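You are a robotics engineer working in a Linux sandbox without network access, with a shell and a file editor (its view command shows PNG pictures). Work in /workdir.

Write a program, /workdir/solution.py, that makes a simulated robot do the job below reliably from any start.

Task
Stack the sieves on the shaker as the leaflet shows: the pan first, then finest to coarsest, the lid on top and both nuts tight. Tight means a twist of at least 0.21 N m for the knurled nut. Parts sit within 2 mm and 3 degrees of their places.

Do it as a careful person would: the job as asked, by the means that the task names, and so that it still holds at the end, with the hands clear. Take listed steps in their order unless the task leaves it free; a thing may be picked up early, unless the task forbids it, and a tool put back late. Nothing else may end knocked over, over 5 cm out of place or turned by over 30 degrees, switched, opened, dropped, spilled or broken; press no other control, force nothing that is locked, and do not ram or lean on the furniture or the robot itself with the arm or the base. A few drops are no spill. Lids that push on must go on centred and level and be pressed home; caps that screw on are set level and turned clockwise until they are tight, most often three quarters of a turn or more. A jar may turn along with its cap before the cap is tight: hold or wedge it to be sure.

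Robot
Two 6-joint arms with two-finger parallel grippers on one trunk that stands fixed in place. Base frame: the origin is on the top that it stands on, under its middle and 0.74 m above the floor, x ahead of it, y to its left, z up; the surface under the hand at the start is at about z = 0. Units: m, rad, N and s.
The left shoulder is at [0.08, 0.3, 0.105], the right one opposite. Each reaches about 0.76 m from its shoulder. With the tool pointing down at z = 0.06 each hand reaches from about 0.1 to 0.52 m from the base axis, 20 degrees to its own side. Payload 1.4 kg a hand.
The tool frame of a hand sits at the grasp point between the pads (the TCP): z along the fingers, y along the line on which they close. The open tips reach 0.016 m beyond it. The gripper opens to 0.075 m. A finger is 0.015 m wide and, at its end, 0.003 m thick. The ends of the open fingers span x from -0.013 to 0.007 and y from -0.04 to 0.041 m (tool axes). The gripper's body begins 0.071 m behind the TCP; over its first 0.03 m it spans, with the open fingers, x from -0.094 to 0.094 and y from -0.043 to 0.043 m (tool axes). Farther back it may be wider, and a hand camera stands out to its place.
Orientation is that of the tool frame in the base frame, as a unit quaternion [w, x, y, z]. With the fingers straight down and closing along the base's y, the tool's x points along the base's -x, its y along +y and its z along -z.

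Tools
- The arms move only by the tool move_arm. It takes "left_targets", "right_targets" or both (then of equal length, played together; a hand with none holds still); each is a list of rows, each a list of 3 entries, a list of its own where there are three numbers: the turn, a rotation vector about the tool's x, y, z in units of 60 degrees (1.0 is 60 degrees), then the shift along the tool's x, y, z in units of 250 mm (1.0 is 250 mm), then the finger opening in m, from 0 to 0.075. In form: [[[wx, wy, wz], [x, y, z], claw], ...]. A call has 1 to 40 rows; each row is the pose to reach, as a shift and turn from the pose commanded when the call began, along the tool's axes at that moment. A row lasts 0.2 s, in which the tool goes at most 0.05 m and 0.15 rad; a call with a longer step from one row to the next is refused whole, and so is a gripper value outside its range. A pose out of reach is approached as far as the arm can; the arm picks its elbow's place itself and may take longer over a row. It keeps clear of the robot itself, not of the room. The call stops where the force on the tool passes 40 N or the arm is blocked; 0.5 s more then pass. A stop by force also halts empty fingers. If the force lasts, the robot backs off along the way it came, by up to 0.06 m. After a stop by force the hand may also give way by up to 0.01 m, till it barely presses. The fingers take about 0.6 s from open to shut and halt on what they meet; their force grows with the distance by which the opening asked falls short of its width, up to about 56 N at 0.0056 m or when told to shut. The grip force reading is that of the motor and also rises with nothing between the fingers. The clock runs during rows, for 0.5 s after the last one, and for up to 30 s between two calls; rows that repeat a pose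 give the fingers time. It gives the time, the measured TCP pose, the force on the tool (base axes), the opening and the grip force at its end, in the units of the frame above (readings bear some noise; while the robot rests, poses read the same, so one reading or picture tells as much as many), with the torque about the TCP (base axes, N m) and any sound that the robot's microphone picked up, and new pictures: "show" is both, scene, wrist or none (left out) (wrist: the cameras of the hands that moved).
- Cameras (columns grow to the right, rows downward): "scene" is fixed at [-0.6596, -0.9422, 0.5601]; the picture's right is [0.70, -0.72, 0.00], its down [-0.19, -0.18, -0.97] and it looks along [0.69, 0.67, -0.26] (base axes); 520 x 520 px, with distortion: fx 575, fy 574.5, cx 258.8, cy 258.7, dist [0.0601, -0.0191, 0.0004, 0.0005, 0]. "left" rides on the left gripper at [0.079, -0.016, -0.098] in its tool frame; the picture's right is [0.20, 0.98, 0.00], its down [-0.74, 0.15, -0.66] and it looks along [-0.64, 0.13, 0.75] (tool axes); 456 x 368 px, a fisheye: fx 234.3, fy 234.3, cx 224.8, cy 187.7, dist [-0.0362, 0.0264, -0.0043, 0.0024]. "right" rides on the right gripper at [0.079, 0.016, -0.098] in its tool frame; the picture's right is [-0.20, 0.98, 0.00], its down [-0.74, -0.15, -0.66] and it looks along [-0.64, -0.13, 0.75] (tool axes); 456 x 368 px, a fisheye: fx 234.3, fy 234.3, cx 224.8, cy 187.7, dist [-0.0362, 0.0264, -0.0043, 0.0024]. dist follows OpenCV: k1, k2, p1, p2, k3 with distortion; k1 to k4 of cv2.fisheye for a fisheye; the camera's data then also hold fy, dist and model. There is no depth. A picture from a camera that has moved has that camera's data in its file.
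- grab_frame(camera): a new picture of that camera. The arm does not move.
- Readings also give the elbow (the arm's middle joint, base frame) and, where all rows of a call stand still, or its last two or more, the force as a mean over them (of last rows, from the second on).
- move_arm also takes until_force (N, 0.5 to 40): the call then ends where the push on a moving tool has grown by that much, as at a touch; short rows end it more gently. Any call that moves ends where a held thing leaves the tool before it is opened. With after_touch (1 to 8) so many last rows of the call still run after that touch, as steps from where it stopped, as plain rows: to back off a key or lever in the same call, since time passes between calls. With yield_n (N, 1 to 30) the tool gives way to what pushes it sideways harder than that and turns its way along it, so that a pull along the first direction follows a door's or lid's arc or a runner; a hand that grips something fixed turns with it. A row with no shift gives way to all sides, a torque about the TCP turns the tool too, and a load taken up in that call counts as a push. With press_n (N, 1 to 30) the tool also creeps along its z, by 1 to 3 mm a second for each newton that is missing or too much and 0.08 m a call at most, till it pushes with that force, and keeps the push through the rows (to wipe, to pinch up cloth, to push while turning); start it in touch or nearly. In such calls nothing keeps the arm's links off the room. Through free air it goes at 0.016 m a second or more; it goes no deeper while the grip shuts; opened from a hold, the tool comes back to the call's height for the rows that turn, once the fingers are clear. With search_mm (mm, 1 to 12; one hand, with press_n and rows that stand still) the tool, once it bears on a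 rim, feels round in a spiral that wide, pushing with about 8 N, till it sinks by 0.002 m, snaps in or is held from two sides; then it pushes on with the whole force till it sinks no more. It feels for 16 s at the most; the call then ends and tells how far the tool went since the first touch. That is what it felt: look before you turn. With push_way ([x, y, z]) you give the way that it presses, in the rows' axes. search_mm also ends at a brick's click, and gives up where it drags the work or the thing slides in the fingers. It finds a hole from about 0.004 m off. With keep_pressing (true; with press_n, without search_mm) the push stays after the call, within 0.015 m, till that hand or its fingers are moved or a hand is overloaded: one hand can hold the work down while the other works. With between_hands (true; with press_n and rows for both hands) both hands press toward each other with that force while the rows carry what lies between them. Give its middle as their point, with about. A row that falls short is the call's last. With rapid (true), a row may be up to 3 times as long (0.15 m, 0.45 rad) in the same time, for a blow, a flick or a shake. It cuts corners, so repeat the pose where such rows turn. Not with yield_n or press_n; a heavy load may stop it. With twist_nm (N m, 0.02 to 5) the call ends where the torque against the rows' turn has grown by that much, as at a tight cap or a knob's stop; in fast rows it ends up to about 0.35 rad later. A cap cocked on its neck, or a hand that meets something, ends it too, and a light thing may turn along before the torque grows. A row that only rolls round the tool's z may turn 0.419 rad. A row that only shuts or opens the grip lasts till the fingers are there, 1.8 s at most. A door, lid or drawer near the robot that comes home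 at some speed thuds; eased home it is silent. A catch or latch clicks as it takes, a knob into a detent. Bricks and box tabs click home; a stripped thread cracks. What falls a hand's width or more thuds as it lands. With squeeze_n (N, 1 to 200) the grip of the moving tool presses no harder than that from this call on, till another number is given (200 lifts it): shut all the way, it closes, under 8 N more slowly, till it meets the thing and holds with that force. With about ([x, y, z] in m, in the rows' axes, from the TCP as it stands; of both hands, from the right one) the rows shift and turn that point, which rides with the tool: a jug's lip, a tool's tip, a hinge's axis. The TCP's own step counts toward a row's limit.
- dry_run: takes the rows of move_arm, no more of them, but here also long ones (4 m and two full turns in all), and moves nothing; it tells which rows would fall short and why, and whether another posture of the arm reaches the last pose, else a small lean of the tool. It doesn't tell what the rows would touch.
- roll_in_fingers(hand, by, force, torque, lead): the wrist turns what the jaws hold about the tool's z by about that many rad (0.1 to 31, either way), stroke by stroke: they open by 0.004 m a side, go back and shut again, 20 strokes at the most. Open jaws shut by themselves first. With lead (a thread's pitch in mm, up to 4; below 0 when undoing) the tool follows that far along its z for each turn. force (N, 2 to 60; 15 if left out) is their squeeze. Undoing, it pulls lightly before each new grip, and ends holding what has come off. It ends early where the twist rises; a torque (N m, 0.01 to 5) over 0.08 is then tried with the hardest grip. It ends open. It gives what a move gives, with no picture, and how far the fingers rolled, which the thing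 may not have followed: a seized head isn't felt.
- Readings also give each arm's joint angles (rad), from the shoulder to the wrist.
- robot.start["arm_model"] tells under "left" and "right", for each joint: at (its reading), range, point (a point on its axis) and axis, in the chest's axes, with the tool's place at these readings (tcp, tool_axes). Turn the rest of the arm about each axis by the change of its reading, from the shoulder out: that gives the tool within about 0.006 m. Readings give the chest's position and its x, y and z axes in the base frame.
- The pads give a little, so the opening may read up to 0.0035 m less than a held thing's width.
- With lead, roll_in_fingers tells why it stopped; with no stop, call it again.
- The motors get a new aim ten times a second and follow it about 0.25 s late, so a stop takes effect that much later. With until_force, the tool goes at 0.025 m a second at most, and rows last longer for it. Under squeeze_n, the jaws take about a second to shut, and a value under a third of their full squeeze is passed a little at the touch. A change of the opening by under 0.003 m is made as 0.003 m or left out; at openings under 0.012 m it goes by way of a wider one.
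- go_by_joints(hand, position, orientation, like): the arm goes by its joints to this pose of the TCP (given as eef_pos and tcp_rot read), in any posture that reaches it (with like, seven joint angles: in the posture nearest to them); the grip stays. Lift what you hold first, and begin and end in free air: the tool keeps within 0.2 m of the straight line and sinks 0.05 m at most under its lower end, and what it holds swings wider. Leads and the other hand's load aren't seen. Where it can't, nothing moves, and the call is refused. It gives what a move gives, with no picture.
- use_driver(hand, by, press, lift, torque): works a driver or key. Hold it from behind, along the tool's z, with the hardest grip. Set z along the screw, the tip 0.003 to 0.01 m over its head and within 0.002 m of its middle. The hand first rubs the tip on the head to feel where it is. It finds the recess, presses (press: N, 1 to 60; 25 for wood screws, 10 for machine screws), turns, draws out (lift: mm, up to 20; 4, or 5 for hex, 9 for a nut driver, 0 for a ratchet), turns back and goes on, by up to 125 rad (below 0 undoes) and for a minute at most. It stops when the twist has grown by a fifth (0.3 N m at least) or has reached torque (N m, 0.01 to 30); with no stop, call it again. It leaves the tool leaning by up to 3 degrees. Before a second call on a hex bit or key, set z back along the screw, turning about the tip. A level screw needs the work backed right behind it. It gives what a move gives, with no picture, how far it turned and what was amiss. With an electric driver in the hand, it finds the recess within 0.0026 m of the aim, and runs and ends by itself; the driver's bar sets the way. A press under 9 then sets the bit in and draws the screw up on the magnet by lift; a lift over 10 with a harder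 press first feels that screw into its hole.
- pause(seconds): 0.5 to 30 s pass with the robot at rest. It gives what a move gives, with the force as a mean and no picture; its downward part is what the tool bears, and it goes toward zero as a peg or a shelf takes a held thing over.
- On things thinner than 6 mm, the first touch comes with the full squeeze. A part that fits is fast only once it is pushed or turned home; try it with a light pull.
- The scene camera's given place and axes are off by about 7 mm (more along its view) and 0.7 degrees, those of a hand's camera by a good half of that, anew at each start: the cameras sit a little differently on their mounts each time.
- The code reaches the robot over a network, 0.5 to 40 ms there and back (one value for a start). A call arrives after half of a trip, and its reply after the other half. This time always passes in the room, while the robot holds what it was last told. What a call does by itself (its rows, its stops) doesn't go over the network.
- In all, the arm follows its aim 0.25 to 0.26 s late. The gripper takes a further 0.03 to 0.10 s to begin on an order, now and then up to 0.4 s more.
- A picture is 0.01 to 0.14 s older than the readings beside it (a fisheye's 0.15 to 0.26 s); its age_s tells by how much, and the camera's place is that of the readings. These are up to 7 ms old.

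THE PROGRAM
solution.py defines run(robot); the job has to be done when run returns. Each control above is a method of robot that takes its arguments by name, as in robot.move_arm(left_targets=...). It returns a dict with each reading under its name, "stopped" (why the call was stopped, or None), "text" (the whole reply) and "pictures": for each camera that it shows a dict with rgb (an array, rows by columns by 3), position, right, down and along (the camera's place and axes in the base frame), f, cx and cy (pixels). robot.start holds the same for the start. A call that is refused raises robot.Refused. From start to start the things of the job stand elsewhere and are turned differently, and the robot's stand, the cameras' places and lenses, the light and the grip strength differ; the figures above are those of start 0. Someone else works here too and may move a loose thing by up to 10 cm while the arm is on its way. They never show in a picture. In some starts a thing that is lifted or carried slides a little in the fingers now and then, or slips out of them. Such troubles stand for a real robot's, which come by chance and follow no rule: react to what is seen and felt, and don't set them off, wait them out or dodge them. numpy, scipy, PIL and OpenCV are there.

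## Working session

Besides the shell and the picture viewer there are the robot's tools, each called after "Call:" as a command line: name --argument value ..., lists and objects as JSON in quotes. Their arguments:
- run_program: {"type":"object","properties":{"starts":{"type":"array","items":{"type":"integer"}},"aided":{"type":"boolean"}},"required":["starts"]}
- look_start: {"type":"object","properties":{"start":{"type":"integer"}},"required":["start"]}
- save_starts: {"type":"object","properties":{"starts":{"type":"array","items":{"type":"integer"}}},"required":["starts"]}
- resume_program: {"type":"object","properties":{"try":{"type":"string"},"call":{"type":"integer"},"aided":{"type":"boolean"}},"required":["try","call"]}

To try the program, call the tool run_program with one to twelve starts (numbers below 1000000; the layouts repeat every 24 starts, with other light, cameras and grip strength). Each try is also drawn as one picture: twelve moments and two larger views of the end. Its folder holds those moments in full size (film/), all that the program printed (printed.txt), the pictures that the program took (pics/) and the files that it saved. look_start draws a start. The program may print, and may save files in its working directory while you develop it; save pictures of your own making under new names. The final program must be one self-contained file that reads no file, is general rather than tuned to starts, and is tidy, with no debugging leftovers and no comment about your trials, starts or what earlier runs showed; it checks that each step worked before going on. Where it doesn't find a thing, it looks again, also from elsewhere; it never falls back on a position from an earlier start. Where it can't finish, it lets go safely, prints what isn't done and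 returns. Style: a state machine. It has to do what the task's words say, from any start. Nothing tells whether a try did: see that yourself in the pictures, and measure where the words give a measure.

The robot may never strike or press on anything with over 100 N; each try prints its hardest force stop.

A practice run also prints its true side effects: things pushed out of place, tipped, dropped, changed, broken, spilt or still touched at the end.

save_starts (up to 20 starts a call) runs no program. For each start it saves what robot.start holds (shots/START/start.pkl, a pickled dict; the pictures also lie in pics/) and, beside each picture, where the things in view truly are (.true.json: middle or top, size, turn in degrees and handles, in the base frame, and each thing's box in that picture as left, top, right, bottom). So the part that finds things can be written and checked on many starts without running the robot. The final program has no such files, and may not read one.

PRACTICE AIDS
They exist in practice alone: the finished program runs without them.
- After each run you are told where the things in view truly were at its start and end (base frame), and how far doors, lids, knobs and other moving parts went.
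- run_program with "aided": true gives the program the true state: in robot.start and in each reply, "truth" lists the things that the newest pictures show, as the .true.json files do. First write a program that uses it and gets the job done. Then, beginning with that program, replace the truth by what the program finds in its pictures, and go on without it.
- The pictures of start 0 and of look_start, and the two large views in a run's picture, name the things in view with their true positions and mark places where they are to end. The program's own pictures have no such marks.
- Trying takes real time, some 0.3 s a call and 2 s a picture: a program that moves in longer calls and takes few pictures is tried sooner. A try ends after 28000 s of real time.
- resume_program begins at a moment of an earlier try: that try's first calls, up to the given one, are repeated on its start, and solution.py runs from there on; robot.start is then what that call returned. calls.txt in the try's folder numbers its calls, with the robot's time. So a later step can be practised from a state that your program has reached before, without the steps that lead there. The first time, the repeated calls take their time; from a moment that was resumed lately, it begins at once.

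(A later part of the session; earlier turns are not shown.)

```bash
cd /workdir && cat dev/src/40_space.py dev/src/45_eyes.py dev/src/50_arm.py
```

```text
# ------------------------------------------------------------------ keeping clear

FINGER_BALLS = np.array(  # x, y from the pad, z, radius
    [(x, 0.001, 0.012, 0.004) for x in (-0.009, 0.003)]
    + [(x, 0.002, 0.001, 0.006) for x in (-0.013, 0.002)]
    + [(x, 0.004, -0.014, 0.008) for x in (-0.022, -0.011, 0.001)]
    + [(x, 0.008, -0.032, 0.011) for x in (-0.040, -0.021, -0.002)]
    + [(x, 0.012, -0.055, 0.014) for x in (-0.070, -0.048, -0.026, -0.005)])
BODY_BALLS = np.array(
    [(x, y, -0.081, 0.017) for x in (-0.078, -0.054, -0.030, -0.006) for y in (-0.028, 0, 0.028)]
    + [(-0.044, 0, z, 0.04) for z in (-0.11, -0.14, -0.17)]
    + [(x, 0, -0.105 - (0.08 - x) * 0.3, 0.012) for x in (0.01, 0.03, 0.05)])
LINK_BALLS = (np.array([(0, 0, z, 0.04) for z in np.linspace(0.05, UPPER_ARM, 5)]),
              np.array([(x, 0, FOREARM[1], 0.037) for x in np.linspace(0, FOREARM[0], 6)]),
              np.array([(0, 0, -0.037, 0.04)]))


def hand_balls(side, opening):
    finger = FINGER_BALLS + [0, opening / 2, 0, 0]
    camera = [*camera_mount(side)[:3, 3] + [0.002, 0, -0.003], 0.019]
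    return np.vstack([finger, finger * [1, -1, 1, 1], BODY_BALLS, camera])


def arm_balls(side, q):
    """A coarse cover of a whole arm in the base frame."""
    sets = LINK_BALLS + (np.array([(-0.02, 0, -0.03, 0.06), (-0.02, 0, -0.11, 0.08), (0.08, 0, -0.1, 0.03)]),)
    return np.vstack([np.c_[carry(frame, balls[:, :3]), balls[:, 3]] for frame, balls in zip(link_frames(side, q), sets)])


def part_balls(name):
    if name in NUTS:
        return np.array([[0, 0, 0.009, 0.014]])
    angles = np.arange(24) * np.pi / 12
    levels = (0.008,) if name == 'lid' else (0.008, 0.026)
    balls = [(0.045 * np.cos(a), 0.045 * np.sin(a), z, 0.008) for a in angles for z in levels]
    if name == 'lid':
        balls += [(x, 0, 0.014, 0.013) for x in (-ROD_Y, ROD_Y)]
    return np.array(balls)


class Space:
    """What one arm has to keep clear of, given the poses of the things and the other arm's joints."""

    def __init__(self, world, side, poses, other_joints=None, floor=0.04):
        self.world, self.side = world, side
        self.floor = floor  # things may have been moved, so the arms travel above them all
        self.shaker = poses.get('shaker')
        self.posts = [(-0.01, 0, 0.07, 0, 1.0)] + [(*arm_base(s)[:2], 0.055, 0, 0.14) for s in SIDES]
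        for name, pose in poses.items():
            for x, y, radius, bottom, top in solids(name):
                foot = carry(pose, [(x, y, 0)])[0]
                slant = radius * np.sin(lean_of(pose))
                self.posts.append((foot[0], foot[1], radius, foot[2] + bottom - slant, foot[2] + top + slant))
        joints = world.joints[other(side)] if other_joints is None else other_joints
        self.other = arm_balls(other(side), joints) + [0, 0, 0, 0.02]
        # Nothing is known of the room beyond the parts, so the arm stays inside a fence round them.
        self.fence_rows = np.linspace(-0.8, 0.8, 81)
        self.fence_x = np.max([np.full(81, 0.51)] + [x + 0.085 - (np.abs(self.fence_rows - y) - 0.1).clip(0)
                                                     for x, y in world.sites], 0)
        self.fence_y = 0.5 if self.shaker is None else max(self.shaker[1, 3] + 0.66, 0.45)

    def gap(self, centres, radii):
        """Least clearance of balls (..., n, 3) from the surroundings."""
        x, y, z = np.moveaxis(centres.astype(np.float32), -1, 0)
        ahead = np.interp(y, self.fence_rows, self.fence_x) + 0.35 * z - x
        near = np.minimum(np.minimum(self.fence_y - y, 0.94 * ahead), z - self.floor).astype(np.float32)
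        for px, py, radius, bottom, top in self.posts:
            aside, above = np.hypot(x - px, y - py) - radius, np.maximum(z - top, bottom - z)
            inside = np.minimum(np.maximum(aside, above), 0)
            near = np.minimum(near, np.hypot(np.maximum(aside, 0), np.maximum(above, 0)) + inside)
        if self.shaker is not None:
            local = carry(inverse(self.shaker), centres)
            for half_x, half_y, top in ((PLATE_X, PLATE_Y, PLATE_TOP), (0.069, 0.096, 0.03)):
                out = np.stack([np.abs(local[..., 0]) - half_x, np.abs(local[..., 1]) - half_y, z - top], -1)
                near = np.minimum(near, length(np.maximum(out, 0)) + np.minimum(out.max(-1), 0))
        for bx, by, bz, radius in self.other:
            near = np.minimum(near, np.sqrt((x - bx) ** 2 + (y - by) ** 2 + (z - bz) ** 2) - radius)
        return (near - radii).min(-1)

    def clearance(self, tools, opening, load=None):
        """Least clearance at each tool pose; -1 where the arm cannot take it. load is (name, pose in the tool)."""
        q = self.world.joints_for(self.side, tools)
        able = joint_room(q) > 0.04
        result = np.full(len(tools), -1.0)
        if not able.any():
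            return result
        balls = hand_balls(self.side, opening)
        if load is not None:
            held = part_balls(load[0])
            balls = np.vstack([balls, np.c_[carry(load[1], held[:, :3]), held[:, 3]]])
        hand = carry(tools[able], balls[:, :3])
        links = [carry(f, b[:, :3]) for f, b in zip(link_frames(self.side, q[able]), LINK_BALLS)]
        own = (length(hand[:, :, None] - links[0][:, None]) - balls[:, 3, None]).min((1, 2)) - 0.05
        radii = np.concatenate([balls[:, 3], LINK_BALLS[1][:, 3], LINK_BALLS[2][:, 3]])
        result[able] = np.minimum(own, self.gap(np.concatenate([hand] + links[1:], 1), radii))
        return result

    def route(self, start, goal, opening, load=None):
        """Stances on a short way from start to goal with as much clearance as can be had, or None."""
        rng = np.random.default_rng(0)
        scale = np.array([1, 1, 1, 0.12, 0.15])
        ends = np.array([start, goal])
        ends_free = self.clearance(stance_pose(ends), opening, load)

        def spare(stances, margin):
            allowed = (ends_free.clip(0) - 0.002 + 0.2 * length((stances[:, None] - ends) * scale)).min(1)
            free = self.clearance(stance_pose(stances), opening, load)
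            close = length((stances - start) * scale) < 0.03
            return free - np.where(close & (ends_free[0] < 0), ends_free[0] - 0.002, np.minimum(margin, allowed))

        def between(a, b):
            return np.linspace(a, b, int(length((b - a) * scale) / 0.008) + 2)

        for margin, count, spread in ((0.025, 150, 0.05), (0.022, 500, 0.10), (0.012, 600, 0.12), (0.004, 400, 0.08)):
            if spare(between(start, goal), margin).min() >= 0:
                return ends
            stances = start + rng.uniform(-0.05, 1.05, (4 * count, 1)).clip(0, 1) * (goal - start)
            stances[:, :3] += rng.normal(0, spread, (4 * count, 3)) * rng.uniform(0.2, 1, (4 * count, 1))
            stances[:, 3] += rng.normal(0, 4 * spread, 4 * count)
            stances[:, 4] += rng.normal(0.05, (0.5 if load else 2) * spread, 4 * count)
            nodes = np.vstack([ends, stances[spare(stances, margin) >= 0][:count]])
            cost = length((nodes[:, None] - nodes) * scale)
            cost += 0.01 + 1.5 * cost ** 2
            checked = set()
            for _ in range(count):
                total, before = dijkstra(cost, indices=0, return_predecessors=True)
                if not np.isfinite(total[1]):
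                    break
                chain = [1]
                while chain[-1] != 0:
                    chain.append(before[chain[-1]])
                blocked = False
                for a, b in set(zip(chain, chain[1:])) - checked:
                    if spare(between(nodes[a], nodes[b]), margin).min() < 0:
                        cost[a, b] = cost[b, a] = np.inf
                        blocked = True
                    checked.add((a, b))
                if not blocked:
                    return nodes[chain[::-1]]
        return None


# ------------------------------------------------------------------ finding and following the things

TABLE_COLOUR = np.array([180.0, 155.0, 125.0])
GREY = np.array([0.13, 0.14])  # red minus green and green minus blue of a grey thing, as shares of its brightness
BAND_HUE = {'blue sieve': -2.06, 'green sieve': 2.55, 'yellow sieve': 1.32, 'red sieve': 0.0}
KINDS = {'shaker': ['shaker'], 'lid': ['lid'], 'ring': RINGS + UNNAMED, NUTS[0]: NUTS}
CIRCLE = turn(Z, np.arange(48) * np.pi / 24)[:, :3, 0]


def footprint(name):
    return {'lid': LID_R, 'shaker': 0.068}.get(name, NUT_R if name in NUTS else RING_R)


def is_brass(colours):
    return (colours[..., 1] > 0.2) & (colours[..., 1] < 0.5) & (colours[..., 2] > 0.36) & (colours[..., 0] > 50)


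def white_balance(picture):
    """Gains that give the table its usual colour."""
    pixels = picture['rgb'][:len(picture['rgb']) // 2].reshape(-1, 3).astype(float)
    red, green, blue = pixels.T
    table = pixels[(red > green) & (green > blue) & (blue < 0.9 * red) & (blue > 0.5 * red) & (red > 60)]
    return TABLE_COLOUR / np.median(table, 0) if len(table) > 2000 else np.ones(3)


def ring_name(view, name, pose):
    """Which ring this is, by the colour of its wall; None if that does not show clearly."""
    eye = inverse(pose)[:3, 3]
    angle, height = grid(np.arctan2(eye[1], eye[0]) + np.linspace(-0.8, 0.8, 33), np.linspace(0.014, 0.028, 5)).T
    wall = view.colours_on(name, pose, np.c_[RING_R * np.cos(angle), RING_R * np.sin(angle), height])
    around = view.colours_on(name, pose, 0.085 * CIRCLE)
    pixels_high = view.focal[0] * 0.024 * (length(eye[:2]) - RING_R) / length(eye - 0.02 * UP) ** 2
    if len(wall) < 60 or len(around) < 10 or pixels_high < 2.5:
        return None
    tint = wall[:, 1:] - GREY
    tint = np.median(tint[np.argsort(-length(tint))[:len(tint) // 3]], 0)
    for candidate, hue in BAND_HUE.items():
        if length(tint) > 0.25 and abs(wrap(np.arctan2(tint[1], tint[0]) - hue)) < 0.3:
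            return candidate
    if length(tint) < 0.15 and pixels_high > 5:
        shade, warmth = np.percentile(wall[:, 0], 25) / np.percentile(around[:, 0], 70), np.median(wall[:, 2])
        if shade > 0.6 and warmth > 0.17:
            return 'pan'
        if shade < 0.56 and warmth < 0.155:
            return 'black sieve'
    return None


def is_convincing(view, name, fit):
    if fit is None or fit.score < (0.57 if name in NUTS else 0.7 if name == 'pan' else 0.62) or fit.surprise > 20:
        return False
    if view.share(name, fit.pose) < (0.3 if name == 'shaker' else 0.5):
        return False
    if name not in NUTS:
        return True
    top, around = (view.colours(carry(fit.pose, points)) for points in (0.009 * CIRCLE + NUT_H * UP, 0.03 * CIRCLE))
    return is_brass(top).mean() > 0.7 and (np.abs(around[:, 2] - 0.22) < 0.08).mean() > 0.5


class Eyes:
    """Looks with the hand cameras and keeps the world up to date."""

    def __init__(self, robot, world):
        self.robot, self.world = robot, world
        self.gains = {side: white_balance(robot.start['pictures'][side]) for side in SIDES}
        self.mounted = set()  # the cameras whose place on the hand has been measured
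        self.lost = set(PARTS + UNNAMED + ['shaker'])  # the things whose place is not known now
        self.fixed = {'shaker'}  # the things that nobody moves

    def look(self, side, gap, wanted=(), picture=None):
        """Follow the things in view and search for those that are gone or wanted; returns the fits by name."""
        world = self.world
        view = View(picture or self.robot.grab_frame(camera=side)['pictures'][side], self.gains[side])
        if side not in self.mounted and gap > 0.07:
            self.find_fingers(view, side, gap)
        held = [name for name, holder in world.holder.items() if holder[0] == side]
        view.mask_hand(world.mount(side), gap + 0.005 * (gap > 0.01 and bool(held)))
        balls = arm_balls(other(side), world.joints[other(side)])
        view.mask_balls(carry(inverse(world.camera(side)), balls[:, :3]), balls[:, 3])
        lost_before, fits = set(self.lost), {}
        poses = self.place_blockers(view, side)
        telling = {name: view.share(name, pose) ** 2 * footprint(name) / length(pose[:3, 3]) for name, pose in poses.items()}
        for name in sorted(poses, key=lambda n: (n not in held, -telling[n])):
            self.follow(view, side, name, fits)
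        sought = (self.lost - lost_before) | (self.lost & set(wanted))
        for kind, names in KINDS.items():
            if sought & set(names):
                self.search(view, side, kind, fits)
        self.name_rings(view, side, fits)
        return fits

    def place_blockers(self, view, side):
        into = inverse(self.world.camera(side))
        view.blockers = {name: into @ self.world.pose(name) for name in sorted(self.world.known - self.lost)}
        return view.blockers

    def is_loose(self, name):
        return name not in self.fixed and name not in self.world.holder

    def seen_from(self, side, name):
        return lambda state: inverse(self.world.camera(side, state)) @ self.world.pose(name, state)

    def take_in(self, pose_at, fit, depth_share=0.003):
        """Pass a fit on to the filter, with an allowance for the errors of the edge model."""
        distance = length(fit.middle)
        lever = np.eye(6)
        lever[:3, 3:] = np.cross(np.eye(3), fit.pose[:3, 3] - fit.middle).T
        floor = np.diag([(0.0001 + 0.0005 * distance) ** 2] * 3 + [0.005 ** 2] * 3)
        floor[:3, :3] += depth_share ** 2 * np.outer(fit.middle, fit.middle)
        self.world.observe(pose_at, fit.pose, np.linalg.solve(np.eye(6) + fit.weight @ lever @ floor @ lever.T, fit.weight))

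    def find_fingers(self, view, side, gap):
        def pose_at(state):
            return inverse(self.world.mount(side, state))

        fit = view.fit('fingers', *self.world.expect(pose_at), finger_edges(gap))
        if fit and fit.score > 0.75:
            self.take_in(pose_at, fit, 0.006)
            self.mounted.add(side)

    def follow(self, view, side, name, fits):
        expected, cov = self.world.expect(self.seen_from(side, name))
        size = view.focal[0] * footprint(name) / length(expected[:3, 3])
        share = view.share(name, expected)
        if share < (0.3 if self.is_loose(name) else 0.15) or size < (6 if name in NUTS else 20):
            return
        fit = view.fit(name, expected, cov)
        if fit and fit.score > 0.5 and fit.surprise < 30 and fit.extent > 30:
            self.take_in(self.seen_from(side, name), fit)
            fits[name] = fit
        elif share > 0.55 and self.is_loose(name):
            self.lost.add(name)
        self.place_blockers(view, side)

    def is_free(self, places, kind):
        """Which places lie on the table, away from the robot and from the things whose place is known."""
        x, y = places.T
        free = (x > -0.02) & (x < 0.66) & (np.abs(y) < 0.8)
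        taken = [(np.zeros(2), 0.05)] + [(arm_base(side)[:2], 0.045) for side in SIDES]
        taken += [(pose[:2, 3], footprint(name)) for name, pose in self.world.standing(self.lost).items()]
        for centre, radius in taken:
            free &= length(places - centre) > radius + footprint(kind) - 0.012
        return free

    def scan(self, view, side, kind):
        """The likeliest poses (base frame) of a kind of thing on the table, best first."""
        camera, cov = self.world.expect(lambda state: self.world.camera(side, state))
        into, eye = inverse(camera), camera[:3, 3]
        height = {'shaker': PLATE_TOP, 'ring': 0.028}.get(kind, 0.012)
        doubt = min(int(np.sqrt(cov[3, 3] + cov[4, 4]) / 0.022), 2) * (kind not in NUTS)
        found = []
        for step, blur, closest, farthest in ((4, 2.5, 0, 6 * footprint(kind)), (2, 1.3, 6 * footprint(kind), 0.6)):
            rays = view.rays(view.all_pixels[::step, ::step].reshape(-1, 2)) @ camera[:3, :3].T
            reach = (height - eye[2]) / np.minimum(rays[:, 2], -1e-6)
            sight = (rays * reach[:, None])[(reach > closest) & (reach <= farthest)]
            sight = sight[self.is_free(eye[:2] + sight[:, :2], kind)]
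            if kind in NUTS:
                sight = sight[is_brass(view.colours(sight @ camera[:3, :3]))]
            tiles = np.unique((sight[:, :2] / 0.07).round(), axis=0, return_inverse=True)[1].ravel()
            for tile in np.unique(tiles):
                edges = thing_edges(kind, height * UP - sight[tiles == tile].mean(0))
                edges = edges[length(edges[:, 0, :2]) < 0.056] if kind == 'lid' else edges
                points = np.vstack([sight[tiles == tile] * (1 + 0.045 * k) for k in range(-doubt, doubt + 1)])
                poses = shift(eye + points - height * UP)
                scores = view.match(edges[::len(edges) // 50 + 1], into @ poses, blur)
                found += [(scores[k], poses[k], blur) for k in np.argsort(-scores)[:12] if scores[k] > 0.3]
        peaks = []
        for _, pose, blur in sorted(found, key=lambda entry: -entry[0]):
            if all(length(pose[:2, 3] - peak[:2, 3]) > 0.8 * footprint(kind) for peak in peaks):
                peaks.append(self.best_yaw(view, into, kind, pose, blur))
            if len(peaks) == {'ring': 9, 'shaker': 3, 'lid': 3}.get(kind, 6):
                break
        return peaks

    @staticmethod
    def best_yaw(view, into, kind, pose, blur):
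        if kind not in ('lid', 'shaker'):
            return pose
        tries = []
        for yaw in np.arange(-1.57, 1.57, 0.07) if kind == 'lid' else np.arange(-0.3, 0.31, 0.03):
            poses = shift(grid((-0.003, 0, 0.003), (-0.003, 0, 0.003), (0,))) @ pose @ turn(Z, yaw)
            scores = view.match(thing_edges(kind, inverse(into @ poses[4])[:3, 3]), into @ poses, blur)
            tries.append((scores.max(), poses[scores.argmax()]))
        return max(tries, key=lambda entry: entry[0])[1]

    def search(self, view, side, kind, fits):
        """Take up the things of a kind that stand where nothing was known to be."""
        world = self.world
        for pose in self.scan(view, side, kind):
            missing = [name for name in (UNNAMED if kind == 'ring' else KINDS[kind]) if name in self.lost]
            if not missing or not self.is_free(pose[None, :2, 3], kind)[0]:
                continue
            start = inverse(world.camera(side)) @ pose
            pose = shift(-pose[2, 3] * UP) @ pose
            expected, cov = world.expect(lambda state: inverse(world.camera(side, state)) @ pose)
            spread = (0.03, 0.03, *ON_TABLE, 0.1)
            axes = np.kron(np.eye(2), expected[:3, :3])
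            cov += axes @ np.diag(np.square(spread)) @ axes.T
            name = missing[0]
            for looks in [name] + ['pan'] * (kind == 'ring' and 'pan' not in fits):
                fit = view.fit(looks, start, np.diag([(0.12 * footprint(kind)) ** 2] * 3 + [0.015 ** 2] * 3))
                fit = fit and view.refine(looks, fit.pose, expected, cov)
                if is_convincing(view, looks, fit):
                    break
            else:
                continue
            world.put(name, pose, spread)
            self.take_in(self.seen_from(side, name), fit)
            world.sites.append(world.pose(name)[:2, 3])
            self.lost.discard(name)
            self.place_blockers(view, side)
            fits[name] = fit

    def name_rings(self, view, side, fits):
        """Name the rings on the table by their colours; the newest sight of a ring counts."""
        for old in [name for name in fits if name in KINDS['ring'] and self.is_loose(name)]:
            new = ring_name(view, old, view.blockers[old])
            if new and new not in fits and self.is_loose(new):
                self.world.rename(old, new)
                self.lost = self.lost - {new} | {old}
                fits[new] = fits.pop(old)
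                self.place_blockers(view, side)
        for name in self.lost & set(UNNAMED):
            self.world.forget(name)
# ------------------------------------------------------------------ moving a soft arm

SHAKE = np.array([1, 1, -1, 1, -1, 1])  # joints shaken with these signs keep the hand nearly still


class Setback(Exception):
    """A step did not go as planned; the state machine decides how to go on."""


def read_joints(reply, side):
    angles, sign = reply[side + '_joint angles'], SIDES[side]
    return np.array([-sign * angles[0], angles[1], angles[3], angles[4], sign * (angles[5] - np.pi / 2), sign * angles[6]])


def read_pose(reply, side):
    pose = shift(reply[side + '_eef_pos'])
    pose[:3, :3] = Rotation.from_quat(np.roll(reply[side + '_tcp_rot'], -1)).as_matrix()
    return pose


class Arm:
    """Moves one arm to true tool poses, making up for the friction and the sag of its joints."""

    def __init__(self, robot, world, side):
        self.robot, self.world, self.side = robot, world, side
        self.reply = robot.start
        self.opening = 0.075
        self.squeeze = 200
        self.sag = np.radians([0, 0, 0.4, 0, 0, 0])
        self.command = None  # joint angles that the motors aim at

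    @property
    def joints(self):
        return self.world.joints[self.side]

    @property
    def tool(self):
        return self.world.tool(self.side)

    @property
    def gap(self):
        return self.reply[self.side + '_finger_gap']

    @property
    def stick(self):
        """How far each joint trails its command through friction."""
        return np.radians([0.45, 0.9 + 0.65 * np.sin(self.joints[1]), 1.15, 1.1, 0.8, 0.75])

    def take_in(self, reply):
        self.reply = reply
        for side in SIDES:
            self.world.arm_moved(side, read_joints(reply, side))

    def anchor(self):
        """Make the motors aim at where the arm is."""
        pose = forward(self.side, self.joints)
        self.command = self.joints
        self.take_in(self.robot.go_by_joints(
            hand=self.side, position=pose[:3, 3].tolist(), like=list(self.reply[self.side + '_joint angles']),
            orientation=np.roll(Rotation.from_matrix(pose[:3, :3]).as_quat(), 1).tolist()))

    def play(self, commands, **options):
        """Send joint commands, one for each row; returns why the arm stopped, or None."""
        if not np.isfinite(commands).all():
            raise Setback('a pose is out of reach')
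        steps = [self.command]
        for command in np.clip(commands, JOINT_LOW + 0.003, JOINT_HIGH - 0.003):
            step = step_between(forward(self.side, steps[-1]), forward(self.side, command))
            count = int(max(length(step[:3]) / 0.046, length(step[3:]) / 0.14)) + 1
            steps.extend(np.linspace(steps[-1], command, count + 1)[1:])
        for first in range(1, len(steps), 40):
            chunk = np.array(steps[first:first + 40])
            moves = inverse(forward(self.side, self.command)) @ forward(self.side, chunk)
            rows = [[(step[3:] / (np.pi / 3)).tolist(), (step[:3] / 0.25).tolist(), float(self.opening)]
                    for step in step_between(np.eye(4), moves)]
            self.take_in(self.robot.move_arm(**{self.side + '_targets': rows}, squeeze_n=self.squeeze, **options))
            self.command = chunk[-1]
            if self.reply['stopped']:
                self.command = backward(self.side, read_pose(self.reply, self.side))
                return self.reply['stopped']
        return None

    def grip(self, opening, squeeze=200):
        self.opening, self.squeeze = opening, squeeze
        self.play([self.command])

    def follow(self, tools, speed=0.15, rest=2, **options):
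        """Pass through closely spaced tool poses, leading each joint by its friction."""
        path = np.vstack([self.joints, self.world.joints_for(self.side, tools)[1:]])
        if not np.isfinite(path).all():
            raise Setback('a pose is out of reach')
        poses = forward(self.side, path)
        steps = step_between(poses[:-1], poses[1:])
        way = np.r_[0, np.cumsum(np.maximum(length(steps[:, :3]), 0.25 * length(steps[:, 3:])) + 1e-9)]
        pace = np.minimum(1, 0.4 * np.arange(1, int(way[-1] / (0.2 * speed)) + 4))
        pace = np.minimum(pace, pace[::-1])
        marks = np.cumsum(pace) / pace.sum() * way[-1]
        stick = self.stick
        lead, last, commands = np.clip((self.command + self.sag - self.joints) / stick, -1, 1), self.joints, []
        for q in np.stack([np.interp(marks, way, column) for column in path.T], 1):
            lead, last = np.clip(lead + 4 * (q - last) / stick, -1, 1), q
            commands.append(q + 0.8 * lead * stick - self.sag)
        return self.play(commands + commands[-1:] * rest, **options)

    def move(self, tool, speed=0.08, **options):
        """Go straight to a tool pose through free air."""
        if self.follow(blend(self.tool, tool, 12), speed, **options):
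            raise Setback(self.reply['stopped'])
        self.check(tool)

    def travel(self, stances, speed=0.15):
        legs = [np.linspace(a, b, 20) for a, b in zip(stances, stances[1:])]
        if self.follow(stance_pose(np.vstack(legs)), speed):
            raise Setback(self.reply['stopped'])
        self.check(stance_pose(stances[-1]))

    def check(self, tool):
        miss = step_between(self.tool, tool)
        if length(miss[:3]) > 0.03 or length(miss[3:]) > 0.15:
            self.anchor()
            raise Setback('the arm did not get where it was sent')

    def ease(self, tools, swings=9, force=1.6):
        """Creep through tool poses, shaking the joints free of their friction, and let the shake die away."""
        path = self.world.joints_for(self.side, np.reshape(tools, (-1, 4, 4)))
        sizes = np.r_[np.full(len(path) - 1, 1.3), np.linspace(force if len(path) == 1 else 1.3, 0.65, swings)]
        centres = np.vstack([path] + [path[-1]] * (swings - 1)) - self.sag
        commands = centres + (sizes * (-1) ** np.arange(len(sizes)))[:, None] * SHAKE * self.stick
        if self.play(np.vstack([np.repeat(commands, 2, 0), centres[-1], centres[-1]])):
            raise Setback(self.reply['stopped'])
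        return self.joints - path[-1]

    def settle(self, tool, within=0.001, tries=3):
        """Come to rest at a pose in free air, and learn how the joints sag there."""
        for _ in range(tries):
            self.sag = np.clip(self.sag + 0.8 * self.ease(tool), -0.06, 0.06)
            miss = step_between(self.tool, tool)
            if length(miss[:2]) < within and abs(miss[2]) < 2 * within:
                break
```

```bash
cd /workdir && cat dev/src/60_plans.py dev/src/70_job.py
```

```text
# ------------------------------------------------------------------ how to hold a part

HEADINGS = np.arange(72) * np.pi / 36 - np.pi
LIFT = 0.07  # height over its grasp from which a part on the table is approached, and to which it is raised
ROOMY, CRAMPED = 0.55, 0.25  # ease of a plan that is taken at once, and of one that is not taken at all


@dataclass
class Handling:
    tilts: tuple  # of the fingers; the best comes first
    walls: tuple  # on which side of the part's middle the fingers may close
    opening: float  # of the fingers as they come down
    release: float  # of the fingers as they leave
    width: float  # what the fingers read with the part between them
    squeeze: float
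    hover: float  # height over its seat at which the part is lined up
    front: float  # how far in front of its seat the straight way in begins


RING_HANDLING = Handling((0.62, 0.78, 0.47, 0.3, 0.1, -0.2), (1, -1), 0.028, 0.018, 0.0026, 200, 0.015, 0.07)
LID_HANDLING = Handling((0.72, 0.84, 0.6, 0.45, 0.2, -0.1), (0,), 0.045, 0.045, 0.0251, 200, 0.045, 0.05)
NUT_HANDLING = Handling((0.6, 0.7, 0.47, 0.3, 0.1, -0.2), (0,), 0.048, 0.045, 0.027, 30, 0.021, 0.03)


def handling(name):
    return NUT_HANDLING if name in NUTS else LID_HANDLING if name == 'lid' else RING_HANDLING


def grasp_pose(name, tilt, wall):
    """The tool in the frame of a part, at heading 0: rings are held by the wall, the lid by its knob."""
    if name in RINGS:
        return stance_pose([-0.002 - 0.003 * tilt, wall * 0.051, 0.0305, 0, tilt])
    height, pad = (0.028, (0, 0, 0.008)) if name == 'lid' else (0.0115, (0.001, 0, 0.010))
    return stance_pose([0, 0, height, 0, tilt]) @ shift(-np.array(pad))


def holding(pose, heading, grasp):
    """The tool pose(s) for a grasp of a part at this pose."""
    return pose @ turn(Z, heading - yaw_of(pose)) @ grasp


def seat_in_shaker(name, rod=0):
    if name in RINGS:
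        return rise(PAN_SEAT + RING_PITCH * RINGS.index(name))
    return rise(LID_SEAT) @ turn(Z, np.pi / 2) if name == 'lid' else shift([0, rod * ROD_Y, THREAD_START])


def way_in(name):
    """Offsets from its seat, in the shaker's axes, through which a part comes in."""
    how = handling(name)
    return np.array([(-how.front, 0, how.hover + 0.014), (0, 0, how.hover + 0.014), (0, 0, how.hover)])


def way_up(pose):
    """Offsets through which a part is approached and raised, on the table or on the shaker."""
    return np.outer((0, 0.03, LIFT) if pose[2, 3] < 0.03 else (0.012, 0.025, 0.04), UP)


@dataclass
class Plan:
    name: str
    side: str
    grasp: np.ndarray
    heading: float  # of the hand as it takes the part
    place_heading: float
    ease: float  # 1 with ample clearance and room in the joints, 0 with none
    rod: int = 0  # the rod that a nut goes on
    spot: np.ndarray = None  # where on the table the part is put down on the way, to be taken anew


class Planner:
    """Weighs all grasps of one part; idle holds the joints of each arm while the other one works."""

    def __init__(self, world, name, idle, ignore=()):
        self.world, self.name, self.how = world, name, handling(name)
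        self.things = world.standing([name, *ignore])
        self.grasps = [(side, tilt, wall) for side in SIDES for tilt in self.how.tilts for wall in self.how.walls]
        self.spaces = {side: Space(world, side, self.things, idle[other(side)], floor=-1) for side in SIDES}

    def ease(self, side, tools, opening):
        """The least ease along ways of tool poses (way, step, 4, 4)."""
        room = joint_room(self.world.joints_for(side, tools)).min(1)
        ease = np.minimum(room / 0.3, 1)
        able = ease > 0.15
        if able.any():
            clear = self.spaces[side].clearance(tools[able].reshape(-1, 4, 4), opening)
            ease[able] = np.minimum(ease[able], clear.reshape(able.sum(), -1).min(1) / 0.025)
        return ease

    def rate(self, pose, offsets):
        """The ease of each grasp at each heading, for a part at this pose."""
        return np.array([self.ease(side, shift(offsets) @ holding(pose, HEADINGS, grasp_pose(self.name, tilt, wall))[:, None],
                                   self.how.opening) for side, tilt, wall in self.grasps])

    def rate_seat(self, rod):
        shaker = self.things['shaker']
        offsets = np.vstack([way_in(self.name), (0, 0, 0.014), (0, 0, 0.04)]) @ shaker[:3, :3].T
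        return self.rate(shaker @ seat_in_shaker(self.name, rod), offsets)

    def pair(self, take, put):
        """For each turn of the part on the way: the best merit, its ease, and its grasp and heading."""
        count = len(HEADINGS)
        smooth_take, smooth_put = (sum(np.roll(ease.clip(0), k, 1) for k in range(-4, 5)) / 9 for ease in (take, put))
        turned = (np.arange(count)[:, None] + np.arange(count)) % count
        ease = np.minimum(take[:, :, None], put[:, turned])
        odd_tilt = np.array([abs(tilt - self.how.tilts[0]) for _, tilt, _ in self.grasps])
        merit = ease + 0.15 * (smooth_take[:, :, None] + smooth_put[:, turned]) - 0.4 * odd_tilt[:, None, None]
        merit = np.where(ease > CRAMPED, merit, ease - 1).reshape(-1, count)
        best = merit.argmax(0)
        return merit[best, np.arange(count)], ease.reshape(-1, count)[best, np.arange(count)], *np.divmod(best, count)

    def plan(self, pairing, turn_by, **where):
        _, ease, grasp, heading = (column[turn_by] for column in pairing)
        side, tilt, wall = self.grasps[grasp]
        return Plan(self.name, side, grasp_pose(self.name, tilt, wall), HEADINGS[heading],
                    HEADINGS[(heading + turn_by) % len(HEADINGS)], ease, **where)

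    def free_spots(self, near):
        """Bare places in the middle of the table, nearest first."""
        spots = grid(np.arange(0.14, 0.43, 0.04), np.arange(-0.4, 0.41, 0.04))
        spots = spots[np.abs(spots[:, 1] - self.things['shaker'][1, 3]) < 0.45]
        radius = ROD_Y + BUSH_R if self.name == 'lid' else footprint(self.name)
        space = Space(self.world, 'left', self.things, floor=-1)
        space.other = []
        spots = spots[space.gap(np.c_[spots, np.full(len(spots), 0.02)][:, None], radius) > 0.03]
        return spots[np.argsort(length(spots - near))]

    def best(self, rods=(0,)):
        """The best way to get the part to its seat, or else to a spot from where it can get there; None if there is none."""
        pose, shaker = self.world.pose(self.name), self.things['shaker']
        count = len(HEADINGS)
        left_to_turn = wrap(yaw_of(shaker @ seat_in_shaker('lid')) - yaw_of(pose) - (HEADINGS + np.pi), np.pi)
        wrong_turn = 9 * (np.abs(left_to_turn) > np.pi / count) * (self.name == 'lid')
        take, seats, plans = self.rate(pose, way_up(pose)), {rod: self.rate_seat(rod) for rod in rods}, []
        for rod, seat in seats.items():
            pairing = self.pair(take, seat)
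            turn_by = (pairing[0] - wrong_turn).argmax()
            plans.append((pairing[0][turn_by] + 0.25, self.plan(pairing, turn_by, rod=rod)))
        middle = (pose[:2, 3] + shaker[:2, 3]) / 2
        for spot in self.free_spots(middle)[:40] if max(plan.ease for _, plan in plans) < ROOMY else ():
            there = shift([*spot, 0])
            rating = self.rate(there, way_up(there))
            first, second = self.pair(take, rating), self.pair(rating, np.max(list(seats.values()), 0))
            merit = np.minimum(first[0][:, None], second[0]) - wrong_turn[(np.arange(count)[:, None] + np.arange(count)) % count]
            turn_by, then_by = np.unravel_index((merit + 0.01 * (first[0][:, None] + second[0])).argmax(), merit.shape)
            plan = self.plan(first, turn_by, spot=spot)
            plan.ease = min(plan.ease, second[1][then_by])
            plans.append((merit[turn_by, then_by], plan))
            if plan.ease > 0.8:
                break
        plan = max(plans, key=lambda entry: entry[0])[1]
        return plan if plan.ease > CRAMPED else None

    def aside(self, held):
        """A plan to put down the part that is held by another plan; None if there is no room."""
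        for spot in self.free_spots(self.world.pose(self.name)[:2, 3]):
            there = shift([*spot, 0])
            ease = self.ease(held.side, shift(way_up(there)) @ holding(there, HEADINGS, held.grasp)[:, None], self.how.opening)
            if ease.max() > ROOMY:
                best = (ease - 0.1 * np.abs(HEADINGS - bearing(held.side, spot))).argmax()
                return Plan(self.name, held.side, held.grasp, held.heading, HEADINGS[best], ease[best], spot=spot)
        return None

    def strokes(self):
        """The longest clockwise stroke with which a hand can turn a nut on its rod; None if there is none."""
        rating = self.rate(self.world.pose(self.name), np.outer((-0.006, 0.03), UP))
        odd_tilt = np.array([abs(tilt - self.how.tilts[0]) for _, tilt, _ in self.grasps])
        for steps in range(18, 5, -2):
            ease = np.min([np.roll(rating, k, 1) for k in range(steps + 1)], 0)
            smooth = np.mean([np.roll(ease.clip(0), k, 1) for k in range(-3, 4)], 0)
            merit = np.where(ease > 0.5, ease + smooth - 0.4 * odd_tilt[:, None], -1)
            grasp, first = np.unravel_index(merit.argmax(), merit.shape)
            if merit[grasp, first] > 0:
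                side, tilt, _ = self.grasps[grasp]
                pose = stance_pose([0, 0, 0.011, 0, tilt]) @ shift([0.001, 0, -0.008])
                return Plan(self.name, side, pose, HEADINGS[first], HEADINGS[first] - steps * np.pi / 36, ease[grasp, first])
        return None


# ------------------------------------------------------------------ the job

EVERYTHING = PARTS + ['shaker']
SIGHTS = [(0.3, -1.0), (0.36, -0.3), (0.34, 0.45), (0.2, 0.8)]  # distance from an arm's base, and bearing outward
MORE_SIGHTS = [(0.2, -1.2), (0.2, -0.5), (0.45, -0.8), (0.48, -0.3), (0.45, 0.2), (0.3, -1.45), (0.33, 0.95), (0.2, 0.2)]
SLID = np.array([0.0025, 0.001, 0.0025, 0.02, 0.06, 0.02])  # how a part may have shifted in the fingers
LET_GO = np.array([0.0015, 0.0015, 0.0015, 0.025, 0.025, 0.015])  # how it may have shifted as they opened
SEATED = np.array([0.0006, 0.0006, 0.0004, 0.003, 0.003, 0.005])
MOST_SETBACKS, MOST_TRIES = 30, 10


def sight(side, distance, outward):
    return arm_base(side)[:2] + distance * np.array([np.cos(outward), SIDES[side] * np.sin(outward)])


def vantage(side, point):
    """The stance from which an arm has a good view of a point on the table."""
    heading = bearing(side, point)
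    out = np.clip(length(point - arm_base(side)[:2]) - 0.08, 0.17, 0.42)
    height, tilt = (np.interp(out, (0.17, 0.22, 0.42), values) for values in ((0.15, 0.17, 0.19), (0.06, 0.35, 0.5)))
    return np.r_[arm_base(side)[:2] + out * np.array([np.cos(heading), np.sin(heading)]), height, heading, tilt]


class Job:
    """The state machine: each state does one step, checks it and returns the next state."""

    def __init__(self, robot):
        self.robot = robot
        self.world = World({side: read_joints(robot.start, side) for side in SIDES})
        self.eyes = Eyes(robot, self.world)
        self.arms = {side: Arm(robot, self.world, side) for side in SIDES}
        self.arm = self.arms['left']  # the one at work
        self.parked = set()
        self.plan = None
        self.seated = {}  # part: the rod that it is on, or 0
        self.tight = set()
        self.tries = dict.fromkeys(PARTS, 0)  # how often a part was gone for
        self.misses = 0  # how often the held part did not go into its seat
        self.setbacks = 0

    def run(self):
        state = self.wake
        while state:
            try:
                state = state()
            except (Setback, self.robot.Refused) as trouble:
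                print(f'Setback in {state.__name__}: {trouble}')
                self.setbacks += 1
                state = self.recover if self.setbacks < MOST_SETBACKS else self.give_up

    # -------------------------------------------------------------- looking and getting about

    def look(self, wanted=()):
        return self.eyes.look(self.arm.side, self.arm.gap, wanted)

    def watch(self, name, spread):
        """Measure a part that may have shifted; returns whether it was seen."""
        for scale in (1, 3):
            self.world.loosen(name, scale * spread)
            if name in self.look():
                return True
        return False

    def space(self, side):
        return Space(self.world, side, self.world.standing())

    def planner(self, name, ignore=()):
        idle = {side: self.world.joints[side] if side in self.parked else backward(side, stance_pose(self.berth(side)))
                for side in SIDES}
        return Planner(self.world, name, idle, ignore)

    def is_clear(self, side, stance):
        return self.space(side).clearance(stance_pose([stance]), self.arms[side].opening)[0] > 0.02

    def go(self, stance):
        arm = self.arm
        load = [(name, self.world.in_tool(name)) for name in self.world.holder]
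        route = self.space(arm.side).route(stance_of(arm.tool), stance, max(arm.gap, arm.opening), *load)
        if route is None:
            raise Setback('there is no clear way')
        self.parked.discard(arm.side)
        arm.travel(route)

    def berth(self, side):
        """Where an arm waits, out of the other one's way."""
        space = Space(self.world, side, self.world.standing())
        space.other = []
        stances = np.array([vantage(side, sight(side, 0.2, outward)) for outward in (0.8, 0.6, 0.4, 0.2, 0)])
        return stances[space.clearance(stance_pose(stances), 0.075).clip(max=0.025).argmax()]

    def park(self, side):
        if side not in self.parked:
            self.arm = self.arms[side]
            self.go(self.berth(side))
            self.parked.add(side)
            self.look(EVERYTHING)

    def use(self, side):
        self.park(other(side))
        self.arm = self.arms[side]
        return self.arm

    def look_round(self, sights, wanted):
        """Look at one (side, point) after the other until all wanted things are found."""
        for side, point in sights:
            if not self.eyes.lost & set(wanted):
                break
            if self.is_clear(side, vantage(side, point)):
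                self.use(side).opening = 0.075 if self.arms[side].opening > 0.07 else 0.02
                self.go(vantage(side, point))
                self.look(EVERYTHING)

    # -------------------------------------------------------------- measuring the held part against its place

    def target(self):
        """The pose at which the plan is to leave its part."""
        plan = self.plan
        if plan.spot is not None:
            return shift([*plan.spot, 0])
        seat = self.world.pose('shaker') @ seat_in_shaker(plan.name, plan.rod)
        if plan.name in RINGS[1:]:
            seat[:2, 3] = (seat[:2, 3] + self.world.pose(RINGS[RINGS.index(plan.name) - 1])[:2, 3]) / 2
        return seat

    def tool_at(self, offset):
        """The tool pose that brings the held part to an offset (in the shaker's axes) from its target."""
        plan = self.plan
        target = shift(self.world.pose('shaker')[:3, :3] @ offset) @ self.target()
        grasp = inverse(self.world.in_tool(plan.name))
        spin = wrap(plan.place_heading - stance_of(target @ grasp)[3])
        if plan.name == 'lid' and plan.spot is None:
            spin = np.pi * round(spin / np.pi)
        return target @ turn(Z, spin) @ grasp

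    def misfit(self):
        """How far the part is beside its target and above it, and how much it leans."""
        off = inverse(self.target()) @ self.world.pose(self.plan.name)
        aside = length(off[:2, 3])
        if self.plan.name == 'lid' and self.plan.spot is None:
            aside = length(carry(off, [(ROD_Y, 0, 0), (-ROD_Y, 0, 0)])[:, :2].__abs__() - (ROD_Y, 0)).max()
        return aside, off[2, 3], lean_of(off)

    def is_home(self, slack):
        aside, above, lean = self.misfit()
        if self.plan.name in NUTS:
            return aside < 0.003 * slack and above < 0.004 and lean < 0.2
        return aside < 0.002 * slack and abs(above) < 0.002 * slack and lean < 0.035 * slack

    def is_gripping(self):
        return self.arm.opening == 0 and abs(self.arm.gap - handling(self.plan.name).width) < 0.002 + 0.1 * self.arm.gap

    def check_load(self):
        """Measure how the part lies in the fingers; returns whether that still suits the plan."""
        name = self.plan.name
        if not self.is_gripping() or not self.watch(name, SLID):
            raise Setback(f'the {name} is not in the fingers as it should be')
        grasp = inverse(self.world.in_tool(name))
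        slid = step_between(holding(np.eye(4), stance_of(grasp)[3], self.plan.grasp), grasp)
        return length(slid[3:]) < 0.25 and abs(slid[2]) < (0.007 if name in NUTS else 0.013)

    # -------------------------------------------------------------- states: finding the things

    def wake(self):
        for side, arm in self.arms.items():
            self.eyes.look(side, arm.gap, EVERYTHING, self.robot.start['pictures'][side])
            arm.anchor()
        return self.draw_back

    def draw_back(self):
        """Bring both hands in towards the robot, with the fingers narrow where they start close to the rods."""
        for side, self.arm in self.arms.items():
            if self.space(side).clearance(self.arm.tool[None], self.arm.gap)[0] < 0.03:
                self.arm.grip(0.02)
            self.go(vantage(side, sight(side, 0.2, 0)))
            self.arm.grip(0.075)
            self.look(EVERYTHING)
        return self.survey

    def survey(self):
        self.look_round([(side, sight(side, *place)) for places in (SIGHTS, MORE_SIGHTS) for side in SIDES for place in places],
                        EVERYTHING)
        return self.choose

    def find(self):
        """Look for the missing things, first where they were last seen."""
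        wanted = ['shaker'] if 'shaker' in self.eyes.lost else self.next_parts()
        places = [self.world.pose(name)[:2, 3] for name in wanted + UNNAMED if name in self.world.known]
        sights = [(side, place + step) for place in places for side in SIDES for step in ((0, 0), (-0.08, 0.05), (0.08, -0.05))
                  if length(place - arm_base(side)[:2]) < 0.55]
        sights += [(side, sight(side, *place)) for side in SIDES for place in SIGHTS + MORE_SIGHTS]
        self.look_round(sights, wanted)
        if set(wanted) <= self.eyes.lost:
            print(f'The {wanted[0]} is nowhere to be seen.')
            return self.give_up
        return self.choose

    def next_parts(self):
        waiting = [name for name in PARTS if name not in self.seated]
        return waiting if set(waiting) <= set(NUTS) else waiting[:1]

    def choose(self):
        """Decide on the next part and on how to take it."""
        if not self.next_parts():
            return self.next_nut
        seen = [name for name in self.next_parts() if name not in self.eyes.lost]
        if not seen or 'shaker' in self.eyes.lost:
            return self.find
        rods = [rod for rod in (1, -1) if rod not in self.seated.values()] if seen[0] in NUTS else [0]
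        plans = [self.planner(name).best(rods) for name in seen if self.tries[name] < MOST_TRIES]
        self.plan = max(filter(None, plans), key=lambda plan: plan.ease - 0.3 * (plan.spot is not None), default=None)
        if self.plan is None:
            print(f'The {seen[0]} cannot be brought to its place.')
            return self.give_up
        self.tries[self.plan.name] += 1
        return self.approach

    # -------------------------------------------------------------- states: moving one part

    def approach(self):
        """Go over the part and make sure that it is still there."""
        plan, how = self.plan, handling(self.plan.name)
        arm = self.use(plan.side)
        arm.opening = how.opening
        planned = self.world.pose(plan.name)
        self.go(stance_of(shift(way_up(planned)[-1]) @ holding(planned, plan.heading, plan.grasp)))
        if plan.name not in self.look(EVERYTHING):
            self.eyes.lost.add(plan.name)
            return self.choose
        moved = step_between(planned, self.world.pose(plan.name))
        if length(moved[:3]) > 0.012 or plan.name == 'lid' and abs(wrap(moved[5], np.pi)) > 0.12:
            return self.choose
        return self.take

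    def take(self):
        plan, arm, how = self.plan, self.arm, handling(self.plan.name)
        above = rise(0.025) @ holding(self.world.pose(plan.name), plan.heading, plan.grasp)
        arm.move(above)
        arm.settle(above, tries=1)
        if plan.name not in self.look():
            raise Setback(f'the {plan.name} is not where it was')
        arm.ease(blend(arm.tool, holding(self.world.pose(plan.name), plan.heading, plan.grasp), 5), 4)
        arm.grip(0, how.squeeze)
        if not self.is_gripping():
            raise Setback(f'the fingers missed the {plan.name}')
        self.world.attach(plan.name, arm.side, [0.001, 0.002, 0.001, 0.01, 0.01, 0.02])
        self.eyes.fixed.discard(plan.name)
        self.misses = 0
        return self.lift

    def lift(self):
        """Raise the part straight up, clear of the table or of the seat that it missed."""
        name = self.plan.name
        pose, shaker = self.world.pose(name), self.world.pose('shaker')
        height = LIFT
        if length(pose[:2, 3] - shaker[:2, 3]) < 0.09:
            height = seat_in_shaker(name)[2, 3] + way_in(name)[1, 2]
        if height > pose[2, 3] + 0.004:
            self.arm.move(rise(height - pose[2, 3]) @ self.arm.tool)
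        return self.carry if self.check_load() else self.put_aside

    def put_aside(self):
        """The part lies badly in the fingers, so put it down to take it anew."""
        if self.plan.spot is None:
            self.plan = self.planner(self.plan.name).aside(self.plan) or self.plan
        return self.carry

    def carry(self):
        if self.plan.spot is not None:
            self.go(stance_of(self.tool_at(LIFT * UP)))
            self.check_load()
            return self.set_down
        front, over, _ = way_in(self.plan.name)
        if self.misfit()[0] > 0.015:
            self.go(stance_of(self.tool_at(front)))
            if not self.check_load() and self.planner(self.plan.name).aside(self.plan):
                return self.put_aside
            self.arm.move(self.tool_at(front), 0.05)
        self.arm.move(self.tool_at(over), 0.05)
        return self.line_up

    def set_down(self):
        self.arm.move(self.tool_at(0.015 * UP))
        self.check_load()
        self.arm.ease(blend(self.arm.tool, self.tool_at(-0.004 * UP), 5), 4)
        return self.let_go

    def line_up(self):
        """Hold the part just over its seat and correct until the camera finds it centred."""
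        hover = handling(self.plan.name).hover * UP
        self.check_load()
        self.arm.move(self.tool_at(hover))
        for round_ in range(6):
            self.arm.settle(self.tool_at(hover), tries=2)
            self.check_load()
            aside, _, lean = self.misfit()
            if aside < 0.0009 + 0.0003 * round_ and lean < (0.1 if self.plan.name in NUTS else 0.025):
                return self.lower
        raise Setback(f'the {self.plan.name} could not be lined up')

    def lower(self):
        """Let the part down into its seat, in stages so that a catch is noticed early."""
        arm, name = self.arm, self.plan.name
        for height in {'lid': (0.028, -0.005)}.get(name, (-0.002,) if name in NUTS else (-0.007,)):
            goal = self.tool_at(height * UP)
            arm.ease(blend(arm.tool, goal, int(length(goal[:3, 3] - arm.tool[:3, 3]) / 0.003) + 2), 4)
            if arm.tool[2, 3] - goal[2, 3] > 0.006 - min(height, 0):
                break
        self.check_load()
        if self.is_home(slack=1.5):
            return self.let_go
        self.misses += 1
        if self.misses > 4:
            raise Setback(f'the {name} does not go into its seat')
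        return self.lift

    def let_go(self):
        """Take the load off the arm, open, rise clear and look at what was left."""
        arm, plan = self.arm, self.plan
        arm.ease(arm.tool, 3, 1.0)
        self.world.detach(plan.name, [0] * 6)
        self.eyes.fixed.add(plan.name)
        arm.grip(handling(plan.name).release)
        here = arm.tool
        arm.ease(blend(here, rise(0.012) @ here, 3), 2)
        arm.move(rise(0.04 if plan.spot is None else LIFT) @ here)
        seen = self.watch(plan.name, LET_GO)
        if seen and plan.spot is None and self.is_home(slack=1):
            self.seat(plan.name, plan.rod)
        else:
            self.eyes.fixed.discard(plan.name)
            if not seen:
                self.eyes.lost.add(plan.name)
        return self.choose

    def seat(self, name, rod):
        print(f'The {name} is in its place.')
        self.seated[name] = rod
        self.world.derive(name, lambda state: self.world.pose('shaker', state) @ seat_in_shaker(name, rod), SEATED)

    # -------------------------------------------------------------- states: the nuts

    def next_nut(self):
        waiting = [name for name in NUTS if name not in self.tight]
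        if not waiting:
            return self.finish
        self.plan = self.planner(waiting[0], RINGS + ['lid']).strokes()
        if self.plan is None:
            print(f'No hand can turn the {waiting[0]}.')
            return self.give_up
        return self.reach_nut

    def reach_nut(self):
        plan, arm = self.plan, self.use(self.plan.side)
        arm.opening = NUT_HANDLING.release
        self.go(stance_of(rise(0.03) @ holding(self.world.pose(plan.name), plan.heading, plan.grasp)))
        self.look()
        tool = holding(self.world.pose(plan.name), plan.heading, plan.grasp)
        arm.settle(rise(0.02) @ tool, tries=1)
        arm.ease(blend(arm.tool, tool, 5), 4)
        return self.turn_nut

    def turn_nut(self):
        return self.finish

    # -------------------------------------------------------------- states: setbacks and the end

    def recover(self):
        """Find out what the hand holds after a setback, and get it clear."""
        arm = self.arm
        arm.anchor()
        for name in list(self.world.holder):
            if self.is_gripping() and self.watch(name, SLID):
                return self.lift
            self.world.detach(name, [0.01] * 6)
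            self.eyes.lost.add(name)
        if arm.opening == 0:
            arm.grip(handling(self.plan.name).opening)
        higher = rise(0.04) @ arm.tool
        here, there = self.space(arm.side).clearance(np.array([arm.tool, higher]), arm.opening)
        if here < 0.025 and there > here:
            arm.move(higher)
        self.look(EVERYTHING)
        return self.choose

    def give_up(self):
        return None

    def finish(self):
        for side in SIDES:
            self.park(side)
        return None


def run(robot):
    Job(robot).run()
```

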